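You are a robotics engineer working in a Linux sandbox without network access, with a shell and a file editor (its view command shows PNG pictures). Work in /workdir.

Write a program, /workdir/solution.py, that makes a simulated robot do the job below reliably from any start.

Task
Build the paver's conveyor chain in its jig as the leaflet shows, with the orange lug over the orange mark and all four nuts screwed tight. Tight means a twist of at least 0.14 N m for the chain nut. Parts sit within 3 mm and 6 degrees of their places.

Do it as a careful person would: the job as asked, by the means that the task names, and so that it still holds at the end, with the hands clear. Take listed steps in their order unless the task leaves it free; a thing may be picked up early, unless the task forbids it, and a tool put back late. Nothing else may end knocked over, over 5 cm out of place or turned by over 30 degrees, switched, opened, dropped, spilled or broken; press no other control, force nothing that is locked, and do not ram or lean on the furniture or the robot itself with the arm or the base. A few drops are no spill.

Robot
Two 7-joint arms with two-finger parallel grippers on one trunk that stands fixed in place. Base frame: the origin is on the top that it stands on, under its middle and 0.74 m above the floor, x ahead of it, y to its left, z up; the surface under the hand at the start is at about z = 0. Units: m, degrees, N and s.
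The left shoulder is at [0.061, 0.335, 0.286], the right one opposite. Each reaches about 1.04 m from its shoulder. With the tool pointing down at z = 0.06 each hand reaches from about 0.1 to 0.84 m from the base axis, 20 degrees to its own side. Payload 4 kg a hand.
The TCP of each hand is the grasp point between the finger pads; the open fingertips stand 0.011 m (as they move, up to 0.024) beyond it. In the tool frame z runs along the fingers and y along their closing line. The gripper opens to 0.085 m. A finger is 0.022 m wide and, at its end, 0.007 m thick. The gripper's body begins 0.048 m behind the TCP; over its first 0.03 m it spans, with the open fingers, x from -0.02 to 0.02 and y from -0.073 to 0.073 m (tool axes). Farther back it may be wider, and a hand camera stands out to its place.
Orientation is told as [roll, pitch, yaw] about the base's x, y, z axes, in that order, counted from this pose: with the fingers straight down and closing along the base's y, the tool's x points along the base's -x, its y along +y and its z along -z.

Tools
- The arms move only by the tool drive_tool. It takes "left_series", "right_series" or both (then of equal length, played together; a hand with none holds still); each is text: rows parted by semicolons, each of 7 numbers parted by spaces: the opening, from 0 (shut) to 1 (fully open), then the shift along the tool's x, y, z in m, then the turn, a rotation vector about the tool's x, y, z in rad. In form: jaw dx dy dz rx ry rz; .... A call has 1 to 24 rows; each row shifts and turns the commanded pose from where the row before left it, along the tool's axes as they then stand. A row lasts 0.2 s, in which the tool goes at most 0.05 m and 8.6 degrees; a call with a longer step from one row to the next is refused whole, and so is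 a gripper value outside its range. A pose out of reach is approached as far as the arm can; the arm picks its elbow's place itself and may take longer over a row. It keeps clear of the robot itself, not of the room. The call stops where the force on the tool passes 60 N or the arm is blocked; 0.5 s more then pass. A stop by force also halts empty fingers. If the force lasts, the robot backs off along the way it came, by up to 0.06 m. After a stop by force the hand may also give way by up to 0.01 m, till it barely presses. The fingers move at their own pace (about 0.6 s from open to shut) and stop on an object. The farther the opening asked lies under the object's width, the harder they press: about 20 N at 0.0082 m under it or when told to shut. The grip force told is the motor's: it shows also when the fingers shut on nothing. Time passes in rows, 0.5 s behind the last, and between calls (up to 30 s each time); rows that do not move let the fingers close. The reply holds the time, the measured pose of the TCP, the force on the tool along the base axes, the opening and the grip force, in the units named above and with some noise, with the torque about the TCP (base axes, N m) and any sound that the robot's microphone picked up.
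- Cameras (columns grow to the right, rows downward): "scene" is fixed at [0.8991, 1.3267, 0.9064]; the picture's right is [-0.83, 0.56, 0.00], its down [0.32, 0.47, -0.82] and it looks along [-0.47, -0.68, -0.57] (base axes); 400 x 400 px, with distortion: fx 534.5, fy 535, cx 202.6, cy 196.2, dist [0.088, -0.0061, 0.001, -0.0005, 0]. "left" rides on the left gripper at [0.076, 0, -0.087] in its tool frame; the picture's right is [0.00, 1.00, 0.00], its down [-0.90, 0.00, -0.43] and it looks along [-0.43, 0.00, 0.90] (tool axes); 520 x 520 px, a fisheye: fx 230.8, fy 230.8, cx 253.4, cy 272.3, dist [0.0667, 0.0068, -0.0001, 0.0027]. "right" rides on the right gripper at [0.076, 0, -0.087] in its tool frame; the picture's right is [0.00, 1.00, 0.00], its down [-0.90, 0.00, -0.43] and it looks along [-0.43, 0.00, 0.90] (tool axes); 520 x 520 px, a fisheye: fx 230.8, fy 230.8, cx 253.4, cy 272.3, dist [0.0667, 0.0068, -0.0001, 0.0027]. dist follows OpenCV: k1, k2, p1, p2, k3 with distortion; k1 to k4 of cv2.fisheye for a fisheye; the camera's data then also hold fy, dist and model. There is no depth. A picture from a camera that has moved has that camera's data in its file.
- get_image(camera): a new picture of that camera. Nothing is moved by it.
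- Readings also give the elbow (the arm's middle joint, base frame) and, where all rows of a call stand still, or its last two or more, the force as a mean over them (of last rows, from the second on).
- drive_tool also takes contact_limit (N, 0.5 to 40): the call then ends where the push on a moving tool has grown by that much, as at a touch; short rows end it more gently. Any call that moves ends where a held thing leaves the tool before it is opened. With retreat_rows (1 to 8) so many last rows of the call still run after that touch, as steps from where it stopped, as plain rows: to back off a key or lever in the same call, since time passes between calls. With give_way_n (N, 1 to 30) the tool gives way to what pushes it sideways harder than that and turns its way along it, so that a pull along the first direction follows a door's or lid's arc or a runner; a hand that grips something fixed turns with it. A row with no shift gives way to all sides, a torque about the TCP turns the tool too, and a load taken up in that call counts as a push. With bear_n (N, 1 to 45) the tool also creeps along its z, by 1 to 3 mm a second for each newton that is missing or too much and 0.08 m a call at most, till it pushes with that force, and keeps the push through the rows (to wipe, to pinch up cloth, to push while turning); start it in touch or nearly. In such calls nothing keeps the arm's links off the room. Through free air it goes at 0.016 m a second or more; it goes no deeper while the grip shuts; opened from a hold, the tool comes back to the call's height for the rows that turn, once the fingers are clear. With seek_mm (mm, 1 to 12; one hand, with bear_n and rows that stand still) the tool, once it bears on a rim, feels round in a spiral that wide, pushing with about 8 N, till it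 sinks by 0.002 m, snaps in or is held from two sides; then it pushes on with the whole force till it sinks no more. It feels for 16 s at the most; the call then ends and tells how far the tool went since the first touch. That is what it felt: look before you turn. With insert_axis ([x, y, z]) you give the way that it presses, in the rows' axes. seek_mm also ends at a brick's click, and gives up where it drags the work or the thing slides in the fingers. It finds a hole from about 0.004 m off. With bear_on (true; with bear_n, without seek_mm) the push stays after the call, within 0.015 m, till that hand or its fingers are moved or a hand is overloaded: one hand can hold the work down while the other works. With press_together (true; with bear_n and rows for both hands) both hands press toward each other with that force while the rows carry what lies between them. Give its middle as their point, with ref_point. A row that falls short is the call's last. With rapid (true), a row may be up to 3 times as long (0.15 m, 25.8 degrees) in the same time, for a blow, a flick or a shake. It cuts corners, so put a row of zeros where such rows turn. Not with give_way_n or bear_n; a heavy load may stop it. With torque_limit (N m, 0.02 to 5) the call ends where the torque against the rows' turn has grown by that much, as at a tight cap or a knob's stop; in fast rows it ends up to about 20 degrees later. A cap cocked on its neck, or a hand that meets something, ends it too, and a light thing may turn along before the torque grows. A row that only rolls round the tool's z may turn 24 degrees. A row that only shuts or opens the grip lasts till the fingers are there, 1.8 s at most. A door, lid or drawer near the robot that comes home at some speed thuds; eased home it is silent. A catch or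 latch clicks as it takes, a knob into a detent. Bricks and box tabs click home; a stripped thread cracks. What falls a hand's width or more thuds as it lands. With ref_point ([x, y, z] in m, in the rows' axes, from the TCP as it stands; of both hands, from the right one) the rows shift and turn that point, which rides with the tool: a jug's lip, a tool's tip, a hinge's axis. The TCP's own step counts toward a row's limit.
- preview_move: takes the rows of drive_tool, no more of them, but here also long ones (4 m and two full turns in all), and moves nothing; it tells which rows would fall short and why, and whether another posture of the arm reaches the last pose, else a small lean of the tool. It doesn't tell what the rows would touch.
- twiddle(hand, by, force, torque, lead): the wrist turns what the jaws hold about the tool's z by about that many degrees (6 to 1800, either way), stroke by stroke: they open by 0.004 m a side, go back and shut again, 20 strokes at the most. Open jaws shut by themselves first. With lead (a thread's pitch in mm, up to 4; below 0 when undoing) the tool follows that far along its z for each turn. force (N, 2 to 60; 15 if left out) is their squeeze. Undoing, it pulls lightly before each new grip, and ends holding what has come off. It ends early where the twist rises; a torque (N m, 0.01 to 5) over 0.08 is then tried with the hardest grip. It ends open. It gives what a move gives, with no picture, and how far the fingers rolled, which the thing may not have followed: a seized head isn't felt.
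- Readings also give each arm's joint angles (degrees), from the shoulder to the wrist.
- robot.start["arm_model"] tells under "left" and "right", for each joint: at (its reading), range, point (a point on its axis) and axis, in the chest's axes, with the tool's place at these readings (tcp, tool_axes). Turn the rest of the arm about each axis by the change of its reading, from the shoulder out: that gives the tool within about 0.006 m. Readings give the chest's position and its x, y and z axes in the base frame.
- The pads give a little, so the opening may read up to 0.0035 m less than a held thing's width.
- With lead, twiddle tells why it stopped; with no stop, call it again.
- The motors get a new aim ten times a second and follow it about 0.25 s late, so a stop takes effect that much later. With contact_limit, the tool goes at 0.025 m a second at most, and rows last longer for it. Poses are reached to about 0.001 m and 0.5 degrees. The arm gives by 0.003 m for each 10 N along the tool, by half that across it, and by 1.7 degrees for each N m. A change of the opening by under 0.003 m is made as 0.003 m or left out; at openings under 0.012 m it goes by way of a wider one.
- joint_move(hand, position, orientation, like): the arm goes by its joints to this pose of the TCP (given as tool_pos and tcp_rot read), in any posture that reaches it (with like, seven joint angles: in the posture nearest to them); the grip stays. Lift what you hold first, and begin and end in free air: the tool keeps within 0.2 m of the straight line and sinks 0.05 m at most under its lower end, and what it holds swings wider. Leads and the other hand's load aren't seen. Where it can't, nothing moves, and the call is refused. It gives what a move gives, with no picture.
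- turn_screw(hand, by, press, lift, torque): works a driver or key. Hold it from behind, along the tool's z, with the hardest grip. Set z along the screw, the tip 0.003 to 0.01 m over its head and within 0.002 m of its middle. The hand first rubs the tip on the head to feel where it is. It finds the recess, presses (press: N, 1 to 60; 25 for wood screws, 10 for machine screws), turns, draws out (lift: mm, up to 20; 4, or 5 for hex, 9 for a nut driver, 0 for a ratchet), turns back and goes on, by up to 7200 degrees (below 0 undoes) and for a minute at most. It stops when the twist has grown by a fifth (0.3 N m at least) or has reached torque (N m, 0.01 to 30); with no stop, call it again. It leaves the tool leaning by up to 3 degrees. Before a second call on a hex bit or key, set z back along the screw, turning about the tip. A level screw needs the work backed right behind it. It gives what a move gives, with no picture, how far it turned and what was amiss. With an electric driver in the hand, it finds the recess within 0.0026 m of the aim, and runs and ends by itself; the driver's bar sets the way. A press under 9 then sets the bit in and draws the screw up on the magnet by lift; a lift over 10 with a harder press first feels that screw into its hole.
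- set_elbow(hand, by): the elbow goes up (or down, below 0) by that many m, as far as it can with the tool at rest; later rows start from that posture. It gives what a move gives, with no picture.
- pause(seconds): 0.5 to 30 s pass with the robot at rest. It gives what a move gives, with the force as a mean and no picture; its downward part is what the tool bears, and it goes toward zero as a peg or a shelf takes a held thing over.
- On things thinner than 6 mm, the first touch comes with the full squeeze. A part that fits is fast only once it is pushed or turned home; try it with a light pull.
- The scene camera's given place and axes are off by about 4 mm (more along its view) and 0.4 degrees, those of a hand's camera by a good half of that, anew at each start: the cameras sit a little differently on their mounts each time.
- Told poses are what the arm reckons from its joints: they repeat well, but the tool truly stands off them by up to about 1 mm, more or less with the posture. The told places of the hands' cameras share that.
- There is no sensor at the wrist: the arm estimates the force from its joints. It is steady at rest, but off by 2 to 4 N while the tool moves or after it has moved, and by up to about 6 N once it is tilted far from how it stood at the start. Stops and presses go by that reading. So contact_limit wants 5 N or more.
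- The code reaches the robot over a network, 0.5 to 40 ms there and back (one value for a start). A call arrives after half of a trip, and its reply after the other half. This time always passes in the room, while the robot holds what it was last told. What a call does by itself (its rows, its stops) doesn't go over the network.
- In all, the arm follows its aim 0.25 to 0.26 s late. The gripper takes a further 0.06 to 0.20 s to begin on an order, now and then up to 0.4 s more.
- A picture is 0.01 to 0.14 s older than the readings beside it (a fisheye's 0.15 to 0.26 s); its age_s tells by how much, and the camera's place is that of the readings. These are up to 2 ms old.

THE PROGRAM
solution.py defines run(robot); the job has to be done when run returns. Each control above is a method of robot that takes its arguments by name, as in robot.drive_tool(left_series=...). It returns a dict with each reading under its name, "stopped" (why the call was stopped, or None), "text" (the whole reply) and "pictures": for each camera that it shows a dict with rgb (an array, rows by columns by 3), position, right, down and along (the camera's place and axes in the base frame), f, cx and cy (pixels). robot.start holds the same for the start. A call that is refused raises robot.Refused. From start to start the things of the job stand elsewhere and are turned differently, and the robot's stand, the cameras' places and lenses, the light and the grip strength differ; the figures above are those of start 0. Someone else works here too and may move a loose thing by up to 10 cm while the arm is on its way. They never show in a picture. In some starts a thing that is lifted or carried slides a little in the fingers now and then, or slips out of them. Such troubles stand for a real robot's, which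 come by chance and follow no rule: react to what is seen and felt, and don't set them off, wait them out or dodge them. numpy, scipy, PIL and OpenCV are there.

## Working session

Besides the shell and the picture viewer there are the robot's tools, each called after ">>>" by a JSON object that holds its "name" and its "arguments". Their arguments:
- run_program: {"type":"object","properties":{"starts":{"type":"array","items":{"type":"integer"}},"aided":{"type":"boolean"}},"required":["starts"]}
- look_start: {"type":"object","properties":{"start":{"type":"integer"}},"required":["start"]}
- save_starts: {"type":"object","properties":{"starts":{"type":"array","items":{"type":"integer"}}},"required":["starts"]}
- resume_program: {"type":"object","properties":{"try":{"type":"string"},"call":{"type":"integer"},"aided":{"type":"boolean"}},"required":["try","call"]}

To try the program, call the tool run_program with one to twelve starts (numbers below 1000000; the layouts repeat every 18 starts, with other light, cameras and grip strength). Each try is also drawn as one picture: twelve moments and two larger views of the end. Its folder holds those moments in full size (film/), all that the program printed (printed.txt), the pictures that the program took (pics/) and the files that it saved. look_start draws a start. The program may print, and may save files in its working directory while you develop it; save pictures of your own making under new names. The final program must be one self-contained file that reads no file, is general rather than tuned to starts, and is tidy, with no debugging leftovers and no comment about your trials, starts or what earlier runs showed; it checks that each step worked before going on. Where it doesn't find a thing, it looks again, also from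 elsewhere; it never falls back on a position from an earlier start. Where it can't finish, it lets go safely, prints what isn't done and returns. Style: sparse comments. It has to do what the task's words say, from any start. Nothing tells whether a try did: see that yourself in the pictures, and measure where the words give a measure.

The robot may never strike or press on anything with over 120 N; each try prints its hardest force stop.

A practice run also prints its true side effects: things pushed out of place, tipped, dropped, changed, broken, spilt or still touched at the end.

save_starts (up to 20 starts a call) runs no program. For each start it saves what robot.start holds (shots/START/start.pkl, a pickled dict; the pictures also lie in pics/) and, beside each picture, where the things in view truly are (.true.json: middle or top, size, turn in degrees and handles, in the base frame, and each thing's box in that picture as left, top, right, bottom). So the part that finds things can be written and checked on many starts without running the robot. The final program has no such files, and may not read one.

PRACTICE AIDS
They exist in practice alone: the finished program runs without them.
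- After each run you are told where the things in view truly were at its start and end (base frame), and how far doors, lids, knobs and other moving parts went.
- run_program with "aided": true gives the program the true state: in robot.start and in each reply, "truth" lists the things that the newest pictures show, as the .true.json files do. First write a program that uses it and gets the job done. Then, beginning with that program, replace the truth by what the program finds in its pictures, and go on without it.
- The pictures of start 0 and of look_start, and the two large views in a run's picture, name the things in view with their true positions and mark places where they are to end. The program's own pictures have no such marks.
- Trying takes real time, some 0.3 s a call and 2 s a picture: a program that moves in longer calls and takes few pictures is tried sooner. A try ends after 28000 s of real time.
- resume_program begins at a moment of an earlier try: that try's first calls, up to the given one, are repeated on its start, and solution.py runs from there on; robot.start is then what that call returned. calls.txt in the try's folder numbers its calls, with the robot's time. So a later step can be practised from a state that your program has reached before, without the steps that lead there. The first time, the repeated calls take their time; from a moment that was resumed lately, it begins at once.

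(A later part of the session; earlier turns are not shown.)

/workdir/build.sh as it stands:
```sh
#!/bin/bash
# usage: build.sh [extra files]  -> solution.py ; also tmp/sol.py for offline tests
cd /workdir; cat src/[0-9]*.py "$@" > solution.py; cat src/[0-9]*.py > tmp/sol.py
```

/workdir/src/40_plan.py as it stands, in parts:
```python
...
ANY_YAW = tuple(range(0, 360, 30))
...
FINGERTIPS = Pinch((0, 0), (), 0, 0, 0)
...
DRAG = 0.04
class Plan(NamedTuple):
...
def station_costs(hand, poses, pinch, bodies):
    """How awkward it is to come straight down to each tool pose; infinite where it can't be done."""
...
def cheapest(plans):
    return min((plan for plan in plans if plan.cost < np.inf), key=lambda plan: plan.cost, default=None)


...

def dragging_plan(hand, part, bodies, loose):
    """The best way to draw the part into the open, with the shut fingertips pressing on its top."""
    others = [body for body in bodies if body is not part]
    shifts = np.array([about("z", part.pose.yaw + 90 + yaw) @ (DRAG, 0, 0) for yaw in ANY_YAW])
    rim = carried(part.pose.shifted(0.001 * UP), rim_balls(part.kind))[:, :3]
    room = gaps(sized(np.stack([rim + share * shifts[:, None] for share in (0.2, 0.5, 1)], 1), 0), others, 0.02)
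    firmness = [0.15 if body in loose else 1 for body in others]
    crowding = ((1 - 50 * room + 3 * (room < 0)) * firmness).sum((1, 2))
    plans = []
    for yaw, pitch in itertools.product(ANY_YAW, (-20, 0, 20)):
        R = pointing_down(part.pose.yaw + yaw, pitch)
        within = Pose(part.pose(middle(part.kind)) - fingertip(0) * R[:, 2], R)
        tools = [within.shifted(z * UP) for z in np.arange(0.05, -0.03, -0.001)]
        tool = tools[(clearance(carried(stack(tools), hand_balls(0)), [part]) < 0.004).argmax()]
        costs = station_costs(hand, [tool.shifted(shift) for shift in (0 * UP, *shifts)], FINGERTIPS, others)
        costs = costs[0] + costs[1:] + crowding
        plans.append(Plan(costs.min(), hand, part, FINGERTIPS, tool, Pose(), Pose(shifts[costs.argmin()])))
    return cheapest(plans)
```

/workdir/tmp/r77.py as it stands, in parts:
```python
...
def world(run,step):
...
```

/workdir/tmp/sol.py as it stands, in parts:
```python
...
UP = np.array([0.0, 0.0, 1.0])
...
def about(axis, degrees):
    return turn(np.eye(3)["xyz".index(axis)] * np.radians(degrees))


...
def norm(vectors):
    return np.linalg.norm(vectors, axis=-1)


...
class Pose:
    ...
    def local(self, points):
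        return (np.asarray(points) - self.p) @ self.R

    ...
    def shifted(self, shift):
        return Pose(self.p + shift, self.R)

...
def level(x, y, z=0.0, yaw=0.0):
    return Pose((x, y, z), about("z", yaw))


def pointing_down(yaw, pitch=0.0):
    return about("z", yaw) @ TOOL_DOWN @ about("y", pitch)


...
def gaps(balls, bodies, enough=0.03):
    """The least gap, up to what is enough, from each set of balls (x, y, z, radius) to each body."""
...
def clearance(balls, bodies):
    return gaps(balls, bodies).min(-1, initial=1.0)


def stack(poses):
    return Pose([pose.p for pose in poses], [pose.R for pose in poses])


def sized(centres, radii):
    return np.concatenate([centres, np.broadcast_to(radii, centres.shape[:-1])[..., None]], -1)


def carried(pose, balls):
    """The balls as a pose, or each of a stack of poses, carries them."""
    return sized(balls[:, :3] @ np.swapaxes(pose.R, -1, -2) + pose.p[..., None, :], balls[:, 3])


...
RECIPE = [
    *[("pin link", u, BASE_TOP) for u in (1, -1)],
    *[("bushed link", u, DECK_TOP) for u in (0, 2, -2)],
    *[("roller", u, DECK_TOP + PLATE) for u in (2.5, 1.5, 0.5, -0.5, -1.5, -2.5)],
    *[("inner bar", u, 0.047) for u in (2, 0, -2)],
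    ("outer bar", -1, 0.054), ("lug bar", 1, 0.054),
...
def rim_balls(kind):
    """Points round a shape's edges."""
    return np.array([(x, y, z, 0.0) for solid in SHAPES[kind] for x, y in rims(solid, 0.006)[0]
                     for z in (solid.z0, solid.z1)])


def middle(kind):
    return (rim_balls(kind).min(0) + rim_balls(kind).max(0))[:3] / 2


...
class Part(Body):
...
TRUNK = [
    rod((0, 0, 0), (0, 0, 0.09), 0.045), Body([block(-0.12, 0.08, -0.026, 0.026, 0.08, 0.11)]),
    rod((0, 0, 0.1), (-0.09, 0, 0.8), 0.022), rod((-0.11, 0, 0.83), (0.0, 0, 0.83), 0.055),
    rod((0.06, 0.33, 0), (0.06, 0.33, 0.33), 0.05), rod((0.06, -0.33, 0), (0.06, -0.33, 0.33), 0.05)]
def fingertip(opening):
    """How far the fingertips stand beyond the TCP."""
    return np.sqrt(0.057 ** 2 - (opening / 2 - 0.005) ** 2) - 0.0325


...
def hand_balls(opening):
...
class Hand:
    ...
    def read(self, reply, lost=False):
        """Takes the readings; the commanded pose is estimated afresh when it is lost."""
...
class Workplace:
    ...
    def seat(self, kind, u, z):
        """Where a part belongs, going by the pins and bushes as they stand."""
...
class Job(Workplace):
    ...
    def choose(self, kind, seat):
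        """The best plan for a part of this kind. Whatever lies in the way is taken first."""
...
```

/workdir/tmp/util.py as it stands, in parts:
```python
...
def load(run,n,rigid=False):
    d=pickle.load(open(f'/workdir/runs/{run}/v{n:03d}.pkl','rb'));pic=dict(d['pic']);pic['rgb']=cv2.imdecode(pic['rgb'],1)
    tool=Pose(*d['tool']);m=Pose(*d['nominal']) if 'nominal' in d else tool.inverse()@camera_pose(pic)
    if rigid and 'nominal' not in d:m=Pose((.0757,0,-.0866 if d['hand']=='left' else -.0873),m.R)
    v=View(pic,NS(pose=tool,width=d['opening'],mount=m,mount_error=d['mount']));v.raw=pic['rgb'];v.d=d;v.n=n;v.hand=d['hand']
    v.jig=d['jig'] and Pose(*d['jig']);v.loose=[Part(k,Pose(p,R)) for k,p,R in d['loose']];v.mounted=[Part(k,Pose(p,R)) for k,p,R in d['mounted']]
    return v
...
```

```bash
cd /workdir && cat src/10_geom.py src/15_parts.py; cat tmp/r77.py tmp/hi.py; cat dev/dbg.py dev/stress.py
```

```text
"""Builds the paver's conveyor chain in its jig.

The hand cameras are calibrated on the jig. Parts are found and measured by fitting their
known shapes to picture edges, on the bench, in the fingers and after each is fitted.
Lengths are in m; angles are in degrees unless they are joint angles or rotation vectors.
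"""
import functools
import itertools
from typing import NamedTuple

import cv2
import numpy as np
from scipy.spatial.transform import Rotation

UP = np.array([0.0, 0.0, 1.0])
TOOL_DOWN = np.diag([-1.0, 1.0, -1.0])


class Trouble(Exception):
    """A step did not work and may be tried again."""


# ---------------------------------------------------------------- geometry

def turn(vector):
    return cv2.Rodrigues(np.asarray(vector, float))[0]


def turn_vector(matrix):
    return Rotation.from_matrix(matrix).as_rotvec()


def about(axis, degrees):
    return turn(np.eye(3)["xyz".index(axis)] * np.radians(degrees))


def swing(source, target):
    """The least turn that takes one unit vector to another, as a rotation vector."""
    axis = np.cross(source, target)
    sine = np.linalg.norm(axis)
    return axis * np.arctan2(sine, source @ target) / max(sine, 1e-9)


def norm(vectors):
    return np.linalg.norm(vectors, axis=-1)


def wrap(degrees, period=360):
    return (degrees + period / 2) % period - period / 2


class Pose:
    def __init__(self, p=(0, 0, 0), R=np.eye(3)):
        self.p, self.R = np.array(p, float), np.array(R, float)

    def __matmul__(self, other):
        return Pose(self(other.p), self.R @ other.R)

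    def __call__(self, points):
        return np.asarray(points) @ self.R.T + self.p

    def local(self, points):
        return (np.asarray(points) - self.p) @ self.R

    def inverse(self):
        return Pose(-self.p @ self.R, self.R.T)

    def shifted(self, shift):
        return Pose(self.p + shift, self.R)

    def nudged(self, step):
        """Shifted by step[:3] and turned about its origin by step[3:], in its own axes."""
        return self @ Pose(step[:3], turn(step[3:]))

    @property
    def yaw(self):
        return np.degrees(np.arctan2(self.R[1, 0], self.R[0, 0]))

    @property
    def heading(self):
        """Level axes whose y runs along this pose's y."""
        return about("z", np.degrees(np.arctan2(-self.R[0, 1], self.R[1, 1])))

    @property
    def tilt(self):
        return np.degrees(np.arccos(np.clip(self.R[2, 2], -1, 1)))


def level(x, y, z=0.0, yaw=0.0):
    return Pose((x, y, z), about("z", yaw))


def pointing_down(yaw, pitch=0.0):
    return about("z", yaw) @ TOOL_DOWN @ about("y", pitch)


class Solid:
    """A convex polygon grown by a radius and drawn out from z0 to z1, with bores (x, y, r)."""

    def __init__(self, corners, radius, z0, z1, bores=(), bevel=0.0):
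        self.corners = np.array(corners, float).reshape(-1, 2)
        self.sides = np.roll(self.corners, -1, axis=0) - self.corners
        self.radius, self.z0, self.z1 = radius, z0, z1
        self.bores, self.bevel = bores, bevel
        self.low = np.append(self.corners.min(0) - radius, z0)
        self.high = np.append(self.corners.max(0) + radius, z1)

    def distance(self, points):
        offset = points[..., None, :2] - self.corners
        along = (offset * self.sides).sum(-1) / np.maximum((self.sides ** 2).sum(-1), 1e-12)
        flat = norm(offset - np.clip(along, 0, 1)[..., None] * self.sides).min(-1)
        if len(self.corners) > 2:
            left = self.sides[:, 0] * offset[..., 1] - self.sides[:, 1] * offset[..., 0]
            flat = np.where((left > 0).all(-1), -flat, flat)
        flat = flat - self.radius
        for x, y, r in self.bores:
            flat = np.maximum(flat, r - norm(points[..., :2] - (x, y)))
        tall = np.maximum(self.z0 - points[..., 2], points[..., 2] - self.z1)
        outside = np.hypot(np.maximum(flat, 0), np.maximum(tall, 0))
        return outside + np.minimum(np.maximum(flat, tall), 0)


def block(x0, x1, y0, y1, z0, z1, radius=0.0):
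    x0, x1, y0, y1 = x0 + radius, x1 - radius, y0 + radius, y1 - radius
    return Solid([(x0, y0), (x1, y0), (x1, y1), (x0, y1)], radius, z0, z1)


class Body:
    def __init__(self, solids, pose=Pose()):
        self.solids, self.pose = solids, pose
        self.extent = max(norm(np.maximum(-solid.low, solid.high)) for solid in solids)

    def distance(self, points):
        points = self.pose.local(points)
        return np.min([solid.distance(points) for solid in self.solids], axis=0)


def rod(a, b, radius):
    a, b = np.array(a, float), np.array(b, float)
    length = norm(b - a)
    return Body([Solid((0, 0), radius, 0, length)], Pose(a, turn(swing(UP, (b - a) / length))))


def gaps(balls, bodies, enough=0.03):
    """The least gap, up to what is enough, from each set of balls (x, y, z, radius) to each body."""
    flat = balls.reshape(-1, 4)
    found = np.full((*balls.shape[:-2], len(bodies)), enough)
    low, high = (flat[:, :3] - flat[:, 3:]).min(0), (flat[:, :3] + flat[:, 3:]).max(0)
    for index, body in enumerate(bodies):
        if norm(body.pose.p - np.clip(body.pose.p, low, high)) > body.extent + enough:
            continue
        local = body.pose.local(flat[:, :3])
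        gap = np.full(len(flat), enough)
        for solid in body.solids:
            reach = flat[:, 3:] + enough
            near = ((local > solid.low - reach) & (local < solid.high + reach)).all(-1)
            if near.any():
                gap[near] = np.minimum(gap[near], solid.distance(local[near]) - flat[near, 3])
        found[..., index] = gap.reshape(balls.shape[:-1]).min(-1)
    return found


def clearance(balls, bodies):
    return gaps(balls, bodies).min(-1, initial=1.0)


def stack(poses):
    return Pose([pose.p for pose in poses], [pose.R for pose in poses])


def sized(centres, radii):
    return np.concatenate([centres, np.broadcast_to(radii, centres.shape[:-1])[..., None]], -1)


def carried(pose, balls):
    """The balls as a pose, or each of a stack of poses, carries them."""
    return sized(balls[:, :3] @ np.swapaxes(pose.R, -1, -2) + pose.p[..., None, :], balls[:, 3])


def lowest(balls):
    return (balls[..., 2] - balls[..., 3]).min(-1)

# ---------------------------------------------------------------- the parts

PITCH, PLATE = 0.064, 0.006
HOLES = [(-PITCH / 2, 0), (PITCH / 2, 0)]
BASE_TOP, DECK_TOP, RACK_TOP = 0.01, 0.016, 0.013
NUT_SEAT, THREAD_LENGTH, LEAD = 0.06, 0.0104, 0.00175


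def plate(bore=None):
    return Solid(HOLES, 0.018, 0, PLATE, [(x, y, bore) for x, y in HOLES] if bore else [])


SHAPES = {
    "pin link": [plate()] + [Solid(hole, 0.006, PLATE, 0.064, bevel=0.0013) for hole in HOLES],
    "bushed link": [plate(0.0067)] + [Solid(hole, 0.01, PLATE, 0.038, [(*hole, 0.0067)], 0.0008)
                                      for hole in HOLES],
    "roller": [Solid((0, 0), 0.016, 0, 0.025, [(0, 0, 0.0108)], 0.0008)],
    "inner bar": [plate(0.0108)],
    "outer bar": [plate(0.007)],
    "lug bar": [plate(0.007), Solid([(-0.016, 0.013), (0.016, 0.013), (0, 0.031)], 0.009, 0, PLATE,
                                    [(0, 0.029, 0.005)])],
    "nut": [Solid([(0.01097 * np.cos(a), 0.01097 * np.sin(a)) for a in np.arange(6) * np.pi / 3],
                  0, 0, 0.011, [(0, 0, 0.0065)], 0.001)],
}
COUNTS = {"pin link": 2, "bushed link": 3, "roller": 6, "inner bar": 3, "outer bar": 1, "lug bar": 1, "nut": 4}
SYMMETRY = {**dict.fromkeys(SHAPES, 180), "roller": 1, "lug bar": 360, "nut": 60}
ROUND = ("roller", "nut")
MARK = block(0.0335, 0.094, 0.033, 0.0445, BASE_TOP, BASE_TOP)
POSTS = [Solid((side * 2.5 * PITCH, 0), 0.006, DECK_TOP, 0.052, bevel=0.001) for side in (-1, 1)]
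JIG = [block(-0.21, 0.21, -0.05, 0.05, 0, BASE_TOP, 0.008), MARK, *POSTS,
       block(-0.1855, 0.1855, -0.028, 0.028, BASE_TOP, DECK_TOP),
       *[block(x - 0.0524, x + 0.0524, -0.0203, 0.0203, DECK_TOP, DECK_TOP) for x in (-PITCH, PITCH)]]
DECK = [block(-0.1855, 0.1855, -0.028, 0.028, 0, DECK_TOP - 0.0005), *POSTS]
PAGE = block(-0.215, 0.215, -0.297, 0, -0.0005, 0)
LEAFLET = [block(-0.223, 0.223, -0.25, 0.006, 0, 0.305)]
RIMS = {"pin link": [DECK_TOP], "bushed link": [0.074, 0.052], "roller": [0.054], "inner bar": [0.054],
        "outer bar": [0.074], "lug bar": [0.074], "nut": [0.074]}
RECIPE = [
    *[("pin link", u, BASE_TOP) for u in (1, -1)],
    *[("bushed link", u, DECK_TOP) for u in (0, 2, -2)],
    *[("roller", u, DECK_TOP + PLATE) for u in (2.5, 1.5, 0.5, -0.5, -1.5, -2.5)],
    *[("inner bar", u, 0.047) for u in (2, 0, -2)],
    ("outer bar", -1, 0.054), ("lug bar", 1, 0.054),
    *[("nut", u, NUT_SEAT) for u in (1.5, 0.5, -0.5, -1.5)]]
from fake import *
def world(run,step):
    S=pickle.load(open(f'/workdir/runs/{run}/states.pkl','rb'))[step]
    st=pickle.load(open(f'/workdir/shots/{int(run.split("start")[1])%18}/start.pkl','rb'));st.update(S['start'])
    s=Blind(Fake(st));s.log=[]
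    B=lambda l:[Body([Solid(*x) for x in b],Pose(*p)) for b,p in l]
    s.jig=Pose(*S['jig']);s.furniture=B(S['furniture']);s.rack=B(S['rack']);s.leaflet=S['leaflet'] and Body(LEAFLET,Pose(*S['leaflet']))
    s.loose=[Part(k,Pose(p,R_)) for k,p,R_ in S['loose']];s.mounted=[Part(k,Pose(p,R_)) for k,p,R_ in S['mounted']]
    for p,t in zip(s.mounted,S['steps']):p.step=t
    s.busy=[h for h in s.hands if h.name in S['busy']];s.last_seen=s.jig.p
    for h in s.hands:
        _,a,h.opening=S['hands'][h.name];h.aim=h.pose=Pose(*a);h.agreed=8
        f=s.robot.hands[h.name];f.pose=h.pose;f.roll=h.roll=(h.linkage.polar(h.pose)[3]-180)*h.linkage.sense;h.elbow=h.linkage.joints(h.pose)[0]
    return s
if __name__=='__main__':
    j=world('020_start77',10)
    d0=Hand.drive
    def drive(s,poses,**o):
        if len(poses)>5:print(s.name,'load',len(s.load),len(poses),'zmax %.3f'%max(p.p[2] for p in poses),poses[-1].p,'\n',np.array(s.trail))
        return d0(s,poses,**o)
    Hand.drive=drive
    part=[p for p in j.loose if p.kind=='roller'][0]
    plan=staging_plan(j.hands[1],part,j.landings(part),TRUNK+j.room());print(plan.cost)
    j.fetch(plan);j.put_down()
from r77 import *
def one(run):
    j=world(run,0);Z=[];d0=Hand.drive;t=time.time()
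    def drive(s,poses,**o):
        if len(s.load):Z.append((max(p.p[2] for p in poses),len(poses),j.plan.part.kind))
        return d0(s,poses,**o)
    Hand.drive=drive
    j.learn=lambda:None
    try:j.build();j.finish()
    except Trouble as e:j.log.append(str(e));print(run,e)
    Hand.drive=d0
    return f"{run} real {time.time()-t:.0f} sim {j.robot.t:.0f} rows {sum(z[1] for z in Z)} high {[(round(float(z),2),n,k) for z,n,k in Z if z>.15]}"
if __name__=='__main__':
    import multiprocessing as mp
    with mp.Pool(2) as P:
        for r in P.imap(one,[os.path.basename(d) for b in sys.argv[1:] for d in sorted(glob.glob(f'/workdir/runs/{b}_*'))]):print(r,flush=True)


# ---- dev only
import pickle as _pk, time as _tm
np.set_printoptions(precision=2,suppress=True,linewidth=200)
_LOG=open('dbg.txt','w');_N=[0];_JOB=[None];_LAST=[{}];_CALLS=[0];_STATES={};_TRUTH=[None];_DROP=_NOSCREW=0
def dbg(*a):
    print(f"{_LAST[0].get('time_s',0):6.1f}",*a,file=_LOG,flush=True)
def _rel(a,b):
    d=a.inverse()@b;return f'{d.p*1e3} {np.degrees(turn_vector(d.R))}'
def _wrap(cls,name,after=None,before=None):
    f=getattr(cls,name)
    def g(self,*a,**k):
        if before:before(self,*a,**k)
        try: r=f(self,*a,**k)
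        except Trouble as e:
            if not hasattr(e,'told'): dbg('  TROUBLE in',name,':',e);e.told=1
            raise
        if after:after(self,r,*a,**k)
        return r
    setattr(cls,name,g)
def _init(self,r,robot):_JOB[0]=self
_wrap(Job,'__init__',_init)
_View0=View.__init__
def _vi(self,picture,h=None):
    _View0(self,picture,h);self.args=h and (picture,(h.pose.p,h.pose.R),h.width,np.array(h.mount_error),(h.mount.p,h.mount.R))
View.__init__=_vi
_P=lambda p:(p.p,p.R)
_B=lambda b:([(x.corners,x.radius,x.z0,x.z1,x.bores,x.bevel) for x in b.solids],_P(b.pose))
_val=lambda h,k:np.array(_LAST[0].get(f'{h.name}_{k}',0))
def _look(self,v,hand):
    _N[0]+=1;v.n=_N[0];pic=dict(v.args[0]);pic['rgb']=cv2.imencode('.png',np.asarray(pic['rgb']))[1]
    _pk.dump(dict(pic=pic,tool=v.args[1],opening=v.args[2],mount=v.args[3],nominal=v.args[4],hand=hand.name,q=_val(hand,'joint angles'),call=_CALLS[0],jig=self.jig and _P(self.jig),
        leaflet=self.leaflet and _P(self.leaflet.pose),rack=[_B(b) for b in self.rack],
        loose=[(p.kind,*_P(p.pose)) for p in self.loose],mounted=[(p.kind,*_P(p.pose)) for p in self.mounted],truth=_TRUTH[0]),open(f'v{v.n:03d}.pkl','wb'))
    dbg('  look',v.n,hand.name,hand.pose.p*1e3,'w',round(hand.width*1e3,1),'call',_CALLS[0])
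_wrap(Workplace,'look',_look)
_fit0=fit;_FITS=[];_QUIET=[0]
def fit(views,body,freedom,*a,**k):
    pose,s=_fit0(views,body,freedom,*a,**k);kind=getattr(body,'kind','jig')
    if not _QUIET[0]:
        _FITS.append((getattr(views[0],'n',0),kind,_P(body.pose),_P(pose),s))
        dbg('     fit',kind,body.pose.p*1e3,_rel(body.pose,pose),f'{s:.2f}')
    return pose,s
def _quiet(cls,name):
    f=getattr(cls,name)
    def g(*a,**k):
        _QUIET[0]+=1
        try:return f(*a,**k)
        finally:_QUIET[0]-=1
    setattr(cls,name,g)
_quiet(StraySearch,'find')
_bf0=best_fit
def best_fit(views,body,*a,**k):
    _QUIET[0]+=1
    try:pose,s=_bf0(views,body,*a,**k)
    finally:_QUIET[0]-=1
    if not _QUIET[0]:
        _FITS.append((getattr(views[0],'n',0) if views else 0,'B'+body.kind,_P(body.pose),_P(pose),s))
        dbg('     fit best',len(views),body.kind,body.pose.p*1e3,_rel(body.pose,pose),f'{s:.2f}')
    return pose,s
_wrap(Workplace,'inspect',lambda s,r,*a:dbg('  inspected; mounted',len(s.mounted)),lambda s,*a:dbg(' inspect'))
_wrap(Job,'seated',lambda s,r,v,p,*a:r or dbg('  DOUBT',p.kind,len(v)))
_rng=np.random.default_rng();_drive0=Hand.drive
def _dropdrive(s,poses,**o):
    j=_JOB[0]
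    if _DROP and not o and len(poses)>2 and j.plan and j.plan.hand is s and j.holding() and _rng.random()<_DROP:
        k=int(_rng.integers(min(len(poses)-2,21)));rows=s.rows(poses[:k+3]);key,=rows;R=rows[key].split('; ')
        R[k:]=[' '.join(['%.4f'%min((s.width+.012)/.085,1)]+r.split()[1:]) for r in R[k:]]
        s.read(s.robot.drive_tool(**{key:'; '.join(R)}),lost=True);s.jaws(0);dbg('  FORCED DROP',j.plan.part.kind,s.pose.p*1e3)
        return 'dropped'
    return _drive0(s,poses,**o)
Hand.drive=_dropdrive
_tw0=Hand.twiddle;_cf0=Job.confirm
Hand.twiddle=lambda s,*a:(6,'twist') if _NOSCREW else _tw0(s,*a)
Job.confirm=lambda s,h,p,*a:s.loose.append(p) if _NOSCREW and p.kind=='nut' else _cf0(s,h,p,*a)
_wrap(StraySearch,'find',lambda s,r,kind,c,*a:dbg('   stray',kind,c*1e3,[v.n for v in s.views],r and (r.pose.p*1e3,'tilt %.0f'%r.pose.tilt,'score %.2f'%r.score)))
_cal0=calibrate
def calibrate(v,b):
    r=_cal0(v,b);dbg('calib',len(v),r[0]*1e3,r[1].p*1e3,round(r[1].yaw,2),round(r[2],2));return r
def _drive(self,r,poses,**o):
    if o or r or 1<len(poses)<4:
        dbg('    drive',len(poses),'z %.1f'%(poses[-1].p[2]*1e3),'miss',(self.pose.p-poses[-1].p)*1e3,np.degrees(turn_vector(self.pose.R@poses[-1].R.T)),'F',_val(self,'wrist_force'),'w %.1f'%(self.width*1e3),('STOP '+r) if r else '')
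_wrap(Hand,'drive',_drive)
_wrap(Hand,'jaws',lambda s,r,o:dbg('    jaws',round(o,3),'w %.1f'%(s.width*1e3),_val(s,'grip_force'),'F',_val(s,'wrist_force')))
_wrap(Hand,'travel',lambda s,r,g,*a:r or dbg('    NO WAY',s.name,g.p,s.linkage.polar(g)))
_wrap(Job,'choose',lambda s,r,*a:dbg(' plan',r.hand.name,r.part.pose.p*1e3,'tilt %.0f'%r.part.pose.tilt,'cost %.1f'%r.cost,'pitch %.0f'%(180-r.tool.tilt),'pinch',(PINCHES[r.part.kind]+[FINGERTIPS]).index(r.pinch),'DRAG %s'%r.target.p if r.pinch is FINGERTIPS else '','STAGING' if r.target is None else ''))
_wrap(Job,'learn',lambda s,r:dbg(' learnt; missing',s.missing(),'leaflet',s.leaflet is not None))
_wrap(Job,'put_down',lambda s,r:dbg(' PUT DOWN',s.loose[-1].kind,s.loose[-1].pose.p*1e3))
_wrap(Job,'measure_taken',lambda s,r,v:dbg('   taken',_rel(s.plan.tool.inverse(),s.held)))
_wrap(Job,'measure_held',lambda s,r,v:dbg('   held',_rel(s.plan.tool.inverse(),s.held)))
_CUR=[None]
def _dump(s,a):
    if _CUR[0]==a:return
    _CUR[0]=a
    i=RECIPE.index(a);dbg('STEP',i,*a,'call',_CALLS[0])
    _STATES[i]=dict(call=_CALLS[0],step=i,jig=_P(s.jig),furniture=[_B(b) for b in s.furniture],rack=[_B(b) for b in s.rack],leaflet=s.leaflet and _P(s.leaflet.pose),
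        loose=[(p.kind,*_P(p.pose)) for p in s.loose],
        mounted=[(p.kind,*_P(p.pose)) for p in s.mounted],steps=[p.step for p in s.mounted],busy=[h.name for h in s.busy],
        mounts={h.name:_P(h.mount) for h in s.hands},hands={h.name:(h.mount_error,_P(h.aim),h.opening) for h in s.hands},start={k:v for k,v in s.robot.start.items() if k in('arm_model','chest position','chest axes')})
    _pk.dump(_STATES,open('states.pkl','wb'));_pk.dump(_FITS,open('fits.pkl','wb'))
_wrap(Job,'advance',before=_dump)
_wrap(Job,'hunt',before=lambda s,k,h:dbg(' HUNT',k,s.last_seen*1e3))
_RESUME=_TEST=None
for _n in('mount','fetch','free_hands','finish','confirm','drag'):_wrap(Job,_n)
_run0=run
def run(robot):
    class R:
        start=dict(robot.start);Refused=robot.Refused
        def __getattr__(s,n):
            f=getattr(robot,n)
            def g(**k):
                _CALLS[0]+=1
                try:r=f(**k)
                except robot.Refused as e:dbg('    REFUSED',n,e);raise
                if 'left_tool_pos' in r:_LAST[0]=r
                if n=='get_image':_TRUTH[0]=r.get('truth')
                if n!='twiddle' and 'sound' in r.get('text',''):dbg('    SOUND',[l for l in r['text'].split('\n') if 'sound' in l])
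                if n=='preview_move' and ('fall short' in r['text'] or 'no clear' in r['text']):dbg('    preview',r['text'][:150].replace('\n',' '))
                if n=='twiddle':
                    h=k['hand'];dbg('   ',n,k,r[h+'_tool_pos'],r[h+'_tcp_rot'],r[h+'_grip_width'],r['stopped'],'|',[l for l in r['text'].split('\n') if not l.startswith(('left_','right_','chest','time_s'))])
                return r
            return g
    if _RESUME:
        S=_pk.loads(_RESUME);R.start.update(S['start']);_CALLS[0]=S['call']
        def learn(s):
            B=lambda l:[Body([Solid(*x) for x in b],Pose(*p)) for b,p in l]
            s.jig=Pose(*S['jig']);s.furniture=B(S['furniture']);s.rack=B(S['rack']);s.leaflet=S['leaflet'] and Body(LEAFLET,Pose(*S['leaflet']))
            s.loose=[Part(k,Pose(p,R_)) for k,p,R_ in S['loose']];s.mounted=[Part(k,Pose(p,R_)) for k,p,R_ in S['mounted']]
            for p,st in zip(s.mounted,S.get('steps',RECIPE)):p.step=st
            s.busy=[h for h in s.hands if h.name in S['busy']];s.last_seen=s.jig.p
            for h in s.hands:h.mount=Pose(*S['mounts'][h.name]) if 'mounts' in S else Pose((.0757,0,-.0867),h.mount.R)
            for h in s.hands:h.mount_error,a,h.opening=S['hands'][h.name];h.aim=Pose(*a);h.agreed=8
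        Job.learn=learn;_rem=Job.remaining
        if _TEST:
            j=Job(R());learn(j)
            return _TEST(j)
        Job.remaining=lambda s:[a for a in _rem(s) if RECIPE.index(a)<S['until']]
    t=_tm.time()
    try:_run0(R())
    finally:dbg('END real',round(_tm.time()-t));_pk.dump(_FITS,open('fits.pkl','wb'))
_DROP=.15;_NOSCREW=1
_unc0=Workplace.uncovered
Workplace.uncovered=lambda s,p:p.kind!='nut' and _unc0(s,p)
```

```bash
cd /workdir && python - <<'E'
import re
p='src/40_plan.py';s=open(p).read()
old=s[s.index('def dragging_plan'):]
new='''def dragging_costs(part, shifts, others, loose):
    """How hard it is to slide the part by each of the shifts, and on from there into the open."""
    def room(moves):
        return gaps(sized(rim + moves[..., None, :], 0), others, 0.02)

    rim = carried(part.pose.shifted(0.001 * UP), rim_balls(part.kind))[:, :3]
    firmness = [0.15 if body in loose else 1 for body in others]
    near = room(np.stack([share * shifts for share in (0.2, 0.5, 1)], 1))
    axes, steps = about("z", part.pose.yaw), np.arange(-20, 21) / 100
    far = room(np.array([[(x, y, 0) for y in steps] for x in steps]) @ axes.T)
    toll, onward = 0.5 + 3 * (far < 0) @ np.array(firmness), 100.0 * (far < 0.02).any(-1)
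    for _ in steps:
        onward = np.minimum(onward, cv2.erode(onward, np.ones((3, 3))) + toll)
    x, y, _ = np.rint(100 * shifts @ axes).astype(int).T + 20
    return ((1 - 50 * near + 3 * (near < 0)) * firmness).sum((1, 2)) + onward[x, y]


def dragging_plan(hand, part, bodies, loose):
    """The best way to draw the part into the open, with the shut fingertips pressing on its top."""
    others = [body for body in bodies if body is not part]
    shifts = np.array([about("z", part.pose.yaw + 90 + yaw) @ (DRAG, 0, 0) for yaw in ANY_YAW])
    crowding, plans = dragging_costs(part, shifts, others, loose), []
    for yaw, pitch in itertools.product(ANY_YAW, (-20, 0, 20)):
        R = pointing_down(part.pose.yaw + yaw, pitch)
        within = Pose(part.pose(middle(part.kind)) - fingertip(0) * R[:, 2], R)
        tools = [within.shifted(z * UP) for z in np.arange(0.05, -0.03, -0.001)]
        tool = tools[(clearance(carried(stack(tools), hand_balls(0)), [part]) < 0.004).argmax()]
        costs = station_costs(hand, [tool.shifted(shift) for shift in (0 * UP, *shifts)], FINGERTIPS, others)
        costs = costs[0] + costs[1:] + crowding
        plans.append(Plan(costs.min(), hand, part, FINGERTIPS, tool, Pose(), Pose(shifts[costs.argmin()])))
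    return cheapest(plans)
'''
open(p,'w').write(s.replace(old,new))
E
./build.sh; grep -n "DRAG\|stray inner\|^.\{7\}STEP 1[123]" runs/021_start93/dbg.txt | head -50; cat tmp/fake.py
```

```text
656: 699.3 STEP 11 inner bar 2 0.047 call 509
704: 720.3 STEP 12 inner bar 0 0.047 call 526
720: 747.2    stray inner bar [261.1 240.9 116.7] [106, 107, 108] (array([229.43, 219.92,   0.  ]), 'tilt 0', 'score 1.21')
744: 791.6    stray inner bar [122.1 192.1 117.5] [110, 111, 112] (array([121.22, 193.04,  13.  ]), 'tilt 0', 'score 1.21')
796: 827.0 STEP 13 inner bar -2 0.047 call 593
797: 827.0  plan left [230.71 219.76   0.  ] tilt 0 cost 11.2 pitch 20 pinch 2 DRAG [-0.01 -0.04  0.  ] 
805: 852.5    stray inner bar [220.25 181.16   0.  ] [116, 117, 118] (array([218.71, 185.71,  -0.  ]), 'tilt 0', 'score 1.24')
806: 852.5  plan right [218.71 185.71  -0.  ] tilt 0 cost 4.8 pitch 0 pinch 2 DRAG [0.03 0.03 0.  ] 
814: 892.4    stray inner bar [247.01 213.98  -0.  ] [119, 120, 121] (array([246.32, 215.2 ,  -0.  ]), 'tilt 0', 'score 1.29')
815: 892.4  plan right [246.32 215.2   -0.  ] tilt 0 cost 4.2 pitch 0 pinch 2 DRAG [0.03 0.03 0.  ] 
823: 928.0    stray inner bar [274.69 243.4   -0.  ] [122, 123, 124] (array([275.08, 245.09,  -0.  ]), 'tilt 0', 'score 1.30')
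824: 928.0  plan right [275.08 245.09  -0.  ] tilt 0 cost 4.2 pitch 0 pinch 2 DRAG [0.03 0.03 0.  ] 
834: 961.3    stray inner bar [303.43 273.31  -0.  ] [125, 126, 127] (array([303.45, 274.5 ,  -0.  ]), 'tilt 0', 'score 1.30')
835: 961.3  plan right [303.45 274.5   -0.  ] tilt 0 cost 4.7 pitch 0 pinch 2 DRAG [-0.03 -0.03  0.  ] 
842: 992.1    stray inner bar [274.99 246.4   -0.  ] [128, 129, 130] (array([303.8 , 274.74,  -0.  ]), 'tilt 0', 'score 1.30')
843: 992.1  plan left [303.8  274.74  -0.  ] tilt 0 cost 5.1 pitch 20 pinch 2 DRAG [-0.03 -0.03  0.  ] 
851:1028.8    stray inner bar [275.36 246.61  -0.  ] [131, 132, 133] (array([274.62, 248.17,  -0.  ]), 'tilt 0', 'score 1.26')
852:1028.8  plan left [274.62 248.17  -0.  ] tilt 0 cost 5.4 pitch 20 pinch 2 DRAG [-0.03 -0.03  0.  ] 
860:1061.1    stray inner bar [246.18 220.05  -0.  ] [134, 135, 136] (array([246.23, 222.9 ,  -0.  ]), 'tilt 0', 'score 1.23')
861:1061.1  plan left [246.23 222.9   -0.  ] tilt 0 cost 6.3 pitch 20 pinch 2 DRAG [-0.03 -0.03  0.  ] 
869:1092.9    stray inner bar [217.76 194.8   -0.  ] [137, 138, 139] (array([218.67, 197.37,  -0.  ]), 'tilt 0', 'score 1.26')
870:1092.9  plan left [218.67 197.37  -0.  ] tilt 0 cost 6.0 pitch 20 pinch 2 DRAG [-0.03 -0.03  0.  ] 
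880:1130.9    stray inner bar [190.03 169.45  -0.  ] [140, 141, 142] (array([190.12, 169.97,  -0.  ]), 'tilt 0', 'score 1.30')
881:1130.9  plan left [190.12 169.97  -0.  ] tilt 0 cost 5.4 pitch 20 pinch 2 DRAG [-0.03 -0.03  0.  ] 
892:1176.6    stray inner bar [161.48 142.05  -0.  ] [143, 144, 145] (array([160.93, 143.03,  -0.  ]), 'tilt 0', 'score 1.16')
893:1176.6  plan right [160.93 143.03  -0.  ] tilt 0 cost 5.7 pitch 0 pinch 2 DRAG [0.03 0.03 0.  ] 
904:1205.4    stray inner bar [189.73 170.78  -0.  ] [146, 147, 148] (array([187.8 , 170.08,  -0.  ]), 'tilt 0', 'score 1.30')
905:1205.4  plan right [187.8  170.08  -0.  ] tilt 0 cost 6.3 pitch 20 pinch 2 DRAG [0.03 0.03 0.  ] 
913:1238.3    stray inner bar [216.28 198.16  -0.  ] [149, 150, 151] (array([215.47, 198.48,  -0.  ]), 'tilt 0', 'score 1.31')
914:1238.3  plan right [215.47 198.48  -0.  ] tilt 0 cost 9.6 pitch 0 pinch 2 DRAG [0.04 0.01 0.  ] 
923:1268.4    stray inner bar [254.14 208.7   -0.  ] [152, 153, 154] (array([249.98, 212.19,  -0.  ]), 'tilt 0', 'score 1.20')
924:1268.4  plan right [249.98 212.19  -0.  ] tilt 0 cost 10.0 pitch 20 pinch 2 DRAG [0.01 0.04 0.  ] 
932:1297.2    stray inner bar [260.55 250.77  -0.  ] [155, 156, 157] (array([256.97, 239.97,  -0.  ]), 'tilt 0', 'score 1.26')
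933:1297.2  plan right [256.97 239.97  -0.  ] tilt 0 cost 10.6 pitch 0 pinch 2 DRAG [0.04 0.01 0.  ] 
943:1326.5    stray inner bar [295.65 250.15  -0.  ] [158, 159, 160] (array([291.46, 253.57,  -0.  ]), 'tilt 0', 'score 1.19')
944:1326.5  plan right [291.46 253.57  -0.  ] tilt 0 cost 10.0 pitch 20 pinch 2 DRAG [0.01 0.04 0.  ] 
954:1355.2    stray inner bar [302.04 292.15  -0.  ] [161, 162, 163] (array([298.66, 281.58,  -0.  ]), 'tilt 0', 'score 1.27')
955:1355.2  plan right [298.66 281.58  -0.  ] tilt 0 cost 9.5 pitch 0 pinch 2 DRAG [0.04 0.01 0.  ] 
965:1395.0    stray inner bar [337.27 292.05  -0.  ] [164, 165, 166] (array([333.12, 295.49,  -0.  ]), 'tilt 0', 'score 1.17')
966:1395.0  plan left [333.12 295.49  -0.  ] tilt 0 cost 5.5 pitch 0 pinch 2 DRAG [0.01 0.04 0.  ] 
978:1424.7    stray inner bar [343.67 334.08  -0.  ] [167, 168, 169] (array([344.18, 332.31,  -0.  ]), 'tilt 0', 'score 1.24')
997:1459.5    stray inner bar [335.8 215.3 114.9] [171, 172, 173] (array([364.51, 274.15,  15.3 ]), 'tilt 19', 'score 1.00')
998:1459.5  plan left [364.51 274.15  15.3 ] tilt 19 cost 7.1 pitch 0 pinch 2 DRAG [-0.03  0.03  0.  ] 
1008:1487.2    stray inner bar [337.91 304.02  15.3 ] [174, 175, 176] (array([346.38, 293.89,   5.55]), 'tilt 21', 'score 1.11')
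from util import *
import sol,glob,os
class Fake:
    """Kinematics only: follows rows exactly."""
    class Refused(Exception):pass
    def __init__(s,start):
        s.start=start;s.hands={n:Hand(s,n) for n in('left','right')};s.t=0;s.grip={};s.previews=0
    def reply(s):
        r={'stopped':None,'text':''}
        for n,h in s.hands.items():
            r[n+'_tool_pos']=h.pose.p;r[n+'_tcp_rot']=Rotation.from_matrix(h.pose.R@TOOL_DOWN).as_euler('xyz',degrees=True)
            r[n+'_grip_width']=h.width;r[n+'_elbow']=h.linkage.joints(h.pose)[0];r[n+'_joint angles']=[0]*6+[h.roll]
        return r
    def drive_tool(s,**k):
        for n,h in s.hands.items():
            if n+'_series' in k:
                for row in k[n+'_series'].split(';'):
                    v=np.array(row.split(),float);assert norm(v[1:4])<=.05 and norm(v[4:])<=np.radians(8.6),v
                    h.pose=h.pose.nudged(v[1:]);h.width=max(v[0]*.085,s.grip.get(n,0) if v[0]==0 else 0);s.t+=.2
                    h.roll+=wrap((h.linkage.polar(h.pose)[3]-180)*h.linkage.sense-h.roll);assert abs(h.roll)<185,h.roll
        s.t+=.5;return s.reply()
    def preview_move(s,**k):s.previews+=1;return s.reply()
    def set_elbow(s,**k):return s.reply()
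    def twiddle(s,hand,by,**k):
        h=s.hands[hand];h.pose=h.pose.shifted(-.006*np.sign(by)*UP);r=s.reply();r["stopped"]="twist";r["fingers rolled"]=2146;return r
class Blind(Job):
    def look(s,hand):return None
    def review(s,*a):pass
    def track_chain(s,*a):pass
    def measure_held(s,view):s.plan.part.pose=s.plan.hand.pose@s.held
    def inspect(s,*a):pass
    def measure_taken(s,v):pass
    def screw(s,hand,goal):hand.lower(goal);return True
    def confirm(s,hand,part,u,z):s.loose.append(part)
    def fetch(s,plan):
        s.robot.grip[plan.hand.name]=plan.pinch.width
        s.log.append(f"{plan.part.kind[0]}{plan.hand.name[0].upper()}{'' if plan.target else 's'}{plan.cost:.1f}");super().fetch(plan)
    def hunt(s,*a):return False
    def park(s,hand):
        super().park(hand)
        if hand in s.busy:s.log.append('NOPARK')
def worlds():
    out={}
    for k,(jp,jy,lp,ly,parts) in pickle.load(open('/workdir/tmp/worlds.pkl','rb')).items():
        out[k]=(level(*jp,jy),Body(LEAFLET,level(*lp,ly)@Pose(R=about('x',30))),[(kd,level(*p,y)) for kd,p,y in parts])
    for d in sorted(glob.glob('/workdir/runs/012_*')):
        S=pickle.load(open(d+'/states.pkl','rb'))[0]
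        out[int(d.split('start')[1])]=(Pose(*S['jig']),Body(LEAFLET,Pose(*S['fixed'][1][1])),[(kd,Pose(p,R)) for kd,p,R in S['loose']])
    return out
def make(k,w):
    st=pickle.load(open(f'/workdir/shots/{k%18}/start.pkl','rb'));j=Blind(Fake(st));j.log=[]
    j.jig,j.leaflet,parts=w;j.loose=[Part(kd,p) for kd,p in parts];j.last_seen=j.jig.p
    j.furniture=[Body(JIG,j.jig),Body([BACK_WALL],j.jig),j.leaflet]
    u,v,_=j.jig.local([p.pose.p for p in j.loose if p.pose.p[2]>.006]).T
    j.rack=[Body([block(u.min()-.045,u.max()+.045,np.median(v)-.034,np.median(v)+.034,0,RACK_TOP)],j.jig)]
    return j
def one(a):
    k,w=a;j=make(k,w);t=time.time()
    n=[len(j.tour(h,[h.linkage.from_polar(*p) for p in SURVEY[h.name]])) for h in j.hands]
    try:
        j.learn=lambda:None;j.build()
        j.finish()
    except Trouble as e:j.log.append(str(e))
    return f'{k} {n} real {time.time()-t:.0f} sim {j.robot.t:.0f} '+' '.join(j.log)
if __name__=='__main__':
    import multiprocessing as mp
    with mp.Pool(2) as P:
        for r in P.imap(one,[(k,w) for k,w in worlds().items() if len(sys.argv)<2 or str(k) in sys.argv]):print(r,flush=True)
```

```bash
cd /workdir/tmp && cat > dr.py <<'E'
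from r77 import *
def sim(run,step,kind,starts):
    for u,v,yaw in starts:
        j=world(run,step)
        j.loose=[p for p in j.loose if p.kind!=kind]
        part=Part(kind,j.jig@level(u,v,0,yaw));j.loose.append(part)
        st=RECIPE[step];seat=j.seat(*st);log=[];t=time.time()
        for n in range(14):
            try:plan=j.choose(kind,seat)
            except Trouble as e:log.append(str(e));break
            if plan.pinch is not FINGERTIPS:log.append('TAKE %.1f'%plan.cost);break
            plan.hand.shunned.append(plan.tool);j.busy=[plan.hand]
            new=part.pose.shifted(plan.target.p)
            # blocked by firm things: slide as far as possible
            others=j.furniture+j.rack
            for k in range(8):
                for d in (plan.target.p/8, j.jig.R[:,0]*(j.jig.R[:,0]@plan.target.p)/8):
                    tr=part.pose.shifted(d)
                    if clearance(sized(carried(tr.shifted(.001*UP),rim_balls(kind))[:,:3],0),others)>0:part.pose=tr;break
            log.append(str(np.round(j.jig.local(part.pose.p)[:2]*1e3).astype(int)))
        print(run,(u,v,yaw),' '.join(log),'real %.0f'%(time.time()-t),flush=True)
j=world('021_start93',13)
print(j.jig.p,j.jig.yaw,j.rack[0].solids[0].low,j.rack[0].solids[0].high,j.jig.local((.275,.245,0)),[(p.kind,j.jig.local(p.pose.p)) for p in j.loose])
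v=j.jig.local((.275,.245,0))[1]
sim('021_start93',13,'inner bar',[(u,v,0) for u in (-.15,-.08,0,.08,.15)])
E
python dr.py
```

```text
[0.35 0.22 0.  ] 44.656381985671565 [-0.34  0.1   0.  ] [0.01 0.17 0.01] [-0.03  0.07 -0.  ] [('lug bar', array([-0.3 ,  0.13,  0.01])), ('outer bar', array([-0.24,  0.12,  0.01])), ('nut', array([ 0.18, -0.13, -0.  ])), ('nut', array([ 0.1 ,  0.08, -0.  ])), ('nut', array([ 0.26,  0.03, -0.  ])), ('nut', array([ 0.17,  0.14, -0.  ])), ('inner bar', array([-0.08,  0.09, -0.  ]))]
021_start93 (-0.15, np.float64(0.07400547654852041), 0) [-190   74] [-150   74] [-190   74] [-150   74] [-190   74] [-150   74] [-190   74] [-150   74] [-190   74] [-150   74] [-190   74] [-150   74] [-190   74] [-150   74] real 25
021_start93 (-0.08, np.float64(0.07400547654852041), 0) [-40  74] [ 0 74] [40 74] [75 94] TAKE 0.6 real 8
021_start93 (0, np.float64(0.07400547654852041), 0) [40 74] [75 94] TAKE 0.6 real 4
021_start93 (0.08, np.float64(0.07400547654852041), 0) [ 80 114] TAKE 1.3 real 2
021_start93 (0.15, np.float64(0.07400547654852041), 0) [185  94] TAKE 2.3 real 2
```

```bash
cd /workdir/tmp && cat > dr2.py <<'E'
from r77 import *
np.set_printoptions(precision=1,suppress=True,linewidth=200)
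j=world('021_start93',13);kind='inner bar'
j.loose=[p for p in j.loose if p.kind!=kind]
for u in(-.15,-.19):
    part=Part(kind,j.jig@level(u,.074,0,0));bodies=TRUNK+j.room()
    shifts=np.array([about("z", part.pose.yaw + 90 + yaw) @ (DRAG, 0, 0) for yaw in ANY_YAW])
    print(np.round(shifts@j.jig.R*1e3)[:,:2].T);print(dragging_costs(part,shifts,bodies,j.loose))
    for h in j.hands:
        p=dragging_plan(h,part,bodies+[part],j.loose);print(h.name,p and (p.cost,p.target.p@j.jig.R*1e3))
    print(part.pose.p)
E
python dr2.py
```

```text
[[  0. -20. -35. -40. -35. -20.   0.  20.  35.  40.  35.  20.]
 [ 40.  35.  20.   0. -20. -35. -40. -35. -20.   0.  20.  35.]]
[28.9 25.1 21.6  9.1 21.3 28.3 33.3 31.2 24.3 12.9 24.4 26.9]
right (np.float64(9.368275357142975), array([-40.,   0.,  -0.]))
left (np.float64(9.76972042561648), array([-40.,   0.,  -0.]))
[0.2 0.2 0. ]
[[  0. -20. -35. -40. -35. -20.   0.  20.  35.  40.  35.  20.]
 [ 40.  35.  20.   0. -20. -35. -40. -35. -20.   0.  20.  35.]]
[27.2 23.2 19.8  7.3 19.5 26.3 30.6 28.5 22.4 11.1 22.6 25.2]
right (np.float64(11.35074189377825), array([40.,  0.,  0.]))
left (np.float64(11.75218696223614), array([40.,  0.,  0.]))
[0.2 0.1 0. ]
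```

```bash
cd /workdir && python - <<'E'
p='src/40_plan.py';s=open(p).read()
old=s[s.index('def dragging_costs'):s.index('def dragging_plan')]
new='''def dragging_costs(part, shifts, others, loose):
    """How hard it is to slide the part by each of the shifts, and on from there into the open."""
    def room(moves):
        return gaps(sized(rim + moves[..., None, :], 0), others, 0.02)

    rim = carried(part.pose.shifted(0.001 * UP), rim_balls(part.kind))[:, :3]
    firmness = np.array([0.15 if body in loose else 1 for body in others])
    near = room(np.stack([share * shifts for share in (0.2, 0.5, 1)], 1))
    axes, steps = about("z", part.pose.yaw), np.arange(-32, 33) / 100
    grid = np.array([[(x, y, 0) for y in steps] for x in steps]) @ axes.T
    far, cramped = room(grid), norm(part.pose.p + grid) < 0.22
    toll = 0.5 + 3 * ((far < 0) @ firmness + cramped)
    onward = 100.0 * ((far < 0.02).any(-1) | cramped)
    for _ in steps:
        onward = np.minimum(onward, cv2.erode(onward, np.ones((3, 3))) + toll)
    x, y, _ = np.rint(100 * shifts @ axes).astype(int).T + len(steps) // 2
    return ((1 - 50 * near + 3 * (near < 0)) * firmness).sum((1, 2)) + onward[x, y]


'''
open(p,'w').write(s.replace(old,new))
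E
./build.sh; cd tmp; sed -i "s/^sim('021_start93.*/sim('021_start93',13,'inner bar',[(u,v,0) for u in (-.19,-.15,-.08,0,.08)]+[(-.1,.075,8),(0,-.075,0),(-.1,-.075,0)])\nsim('021_start93',13,'nut',[(u,.062,0) for u in (-.15,-.05)]+[(-.1,.09,30)])/" dr.py; python dr.py
```

```text
[0.35 0.22 0.  ] 44.656381985671565 [-0.34  0.1   0.  ] [0.01 0.17 0.01] [-0.03  0.07 -0.  ] [('lug bar', array([-0.3 ,  0.13,  0.01])), ('outer bar', array([-0.24,  0.12,  0.01])), ('nut', array([ 0.18, -0.13, -0.  ])), ('nut', array([ 0.1 ,  0.08, -0.  ])), ('nut', array([ 0.26,  0.03, -0.  ])), ('nut', array([ 0.17,  0.14, -0.  ])), ('inner bar', array([-0.08,  0.09, -0.  ]))]
021_start93 (-0.19, np.float64(0.07400547654852041), 0) [-150   74] [-110   74] [-70  74] [-30  74] [10 74] [50 74] [ 70 109] TAKE 0.7 real 25
021_start93 (-0.15, np.float64(0.07400547654852041), 0) [-110   74] [-70  74] [-30  74] [10 74] [50 74] [ 70 109] TAKE 0.7 real 20
021_start93 (-0.08, np.float64(0.07400547654852041), 0) [-40  74] [ 0 74] [40 74] [75 94] TAKE 0.6 real 14
021_start93 (0, np.float64(0.07400547654852041), 0) [40 74] [75 94] TAKE 0.6 real 7
021_start93 (0.08, np.float64(0.07400547654852041), 0) [ 80 114] TAKE 1.3 real 4
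021_start93 (-0.1, 0.075, 8) [-60  78] [-23  74] [16 80] [56 85] TAKE 2.2 real 14
021_start93 (0, -0.075, 0) [   0 -115] TAKE 0.5 real 4
021_start93 (-0.1, -0.075, 0) [-100 -115] TAKE 0.5 real 4
021_start93 (-0.15, 0.062, 0) TAKE 6.0 real 2
021_start93 (-0.05, 0.062, 0) [-15  82] [25 82] TAKE 1.0 real 4
021_start93 (-0.1, 0.09, 30) [-65  70] [-25  70] TAKE 5.0 real 6
```

```bash
cd /workdir/tmp && cat > q5.py <<'E'
import glob,pickle,numpy as np,os
for d in sorted(glob.glob('/workdir/runs/01[4-9]_*')+glob.glob('/workdir/runs/02*')):
    Q=[(pickle.load(open(f,'rb'))) for f in sorted(glob.glob(d+'/v*.pkl'))]
    fl=[(i+1,s['hand'][0]) for i,s in enumerate(Q) if 'q' in s and np.size(s['q'])==7 and abs(s['q'][4])>90]
    if fl:print(os.path.basename(d),len(Q),len(fl),fl[:30])
E
timeout 500 python q5.py
```

```text
021_start92 245 17 [(220, 'l'), (221, 'l'), (222, 'l'), (223, 'l'), (224, 'l'), (225, 'l'), (229, 'l'), (230, 'l'), (231, 'l'), (232, 'l'), (233, 'l'), (234, 'l'), (238, 'l'), (239, 'l'), (240, 'l'), (241, 'l'), (242, 'l')]
```

```bash
cd /workdir && cat dev/flip.py resume.sh; grep -n "roll" src/*.py | grep -v roller
```

```text
def run(robot):
    j=Job(robot);j.spot_jig();np.set_printoptions(precision=2,suppress=True,linewidth=200)
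    def Q(r,h):return np.array(r[h.name+'_joint angles'])
    def jm(h,like):
        rot=Rotation.from_matrix(h.pose.R@TOOL_DOWN).as_euler('xyz',degrees=True)
        try:r=robot.joint_move(hand=h.name,position=list(h.pose.p),orientation=list(rot),like=list(map(float,like)))
        except robot.Refused as e:print('  refused',str(e)[:200]);return None
        h.read(r,lost=True);print('  ->',Q(r,h),r['time_s'],r['stopped'],[l for l in r['text'].split('\n') if not l.startswith(('left_','right_','chest','time_s'))]);return Q(r,h)
    j.park(j.hands[0]);h=j.hands[1]
    for place in [(0.36,70,0.3,90),(0.28,50,0.2,90),(0.3,50,0.3,90,0,-.6),(0.3,50,0.3,250,0,-.8)]:
        print(place,j.cross(h,h.linkage.from_polar(*place)))
        q=Q(robot.pause(seconds=.5),h);print(' at',q)
        f=q*(1,1,1,1,1,-1,1);f[4]=np.clip(wrap(q[4]+180),-170,170);f[6]=wrap(q[6]+180)
        g=jm(h,f)
        if g is not None:jm(h,q)
        f=q*(1,-1,1,1,1,1,1);f[0]=np.clip(wrap(q[0]+180),-170,170);f[2]=np.clip(wrap(q[2]+180),-170,170)
        g=jm(h,f)
        if g is not None:jm(h,q)
#!/bin/bash
# usage: resume.sh run step [until] [extra]
cd /workdir; python - "$@" <<'P'
import sys,pickle
S=pickle.load(open(f'runs/{sys.argv[1]}/states.pkl','rb'))[int(sys.argv[2])];S['until']=int(sys.argv[3]) if len(sys.argv)>3 else 99
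open('tmp/resume.py','w').write(f'_RESUME={pickle.dumps(S)!r}\n');print('call',S['call'])
P
./build.sh dev/dbg.py tmp/resume.py $4
src/10_geom.py:102:        self.sides = np.roll(self.corners, -1, axis=0) - self.corners
src/20_vision.py:107:        for corner, side, before, angle in zip(solid.corners, solid.sides, np.roll(facing, 1), facing):
src/27_stray.py:15:    for variant, roll in itertools.product(alike(kind, pose), RESTS.get(kind, [0])):
src/27_stray.py:16:        R = about("z", variant.yaw) @ about("x", roll)
src/27_stray.py:45:        outline = np.linspace(corners, np.roll(corners, -1, 0), 20, axis=1).reshape(-1, 3)
src/27_stray.py:117:        rolls = self.chance.choice(RESTS.get(kind, [0]), count) + self.chance.normal(0, askew, count)
src/27_stray.py:118:        angles = rolls, self.chance.normal(0, askew, count), self.chance.uniform(0, 360, count)
src/30_arm.py:141:        self.width, self.elbow, self.roll = float(value("grip_width")), value("elbow"), value("joint angles")[6]
src/30_arm.py:202:        return abs(reply["fingers rolled"]) / 360, reply["stopped"]
src/30_arm.py:227:        by_joint = 180 + self.linkage.sense * self.roll
src/40_plan.py:73:    roll, lean = abs(yaw - 180) + abs(np.degrees(side)), np.degrees(np.hypot(side, inward))
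src/40_plan.py:75:    able = (spare > 0) & (roll < 166) & (lean < 66) & (headroom(carried(tools, hand_balls(pinch.width))) > 0)
src/40_plan.py:76:    costs = lean / 80 + (lean / 60) ** 4 + roll / 600 + np.maximum(roll - 140, 0) / 50
```

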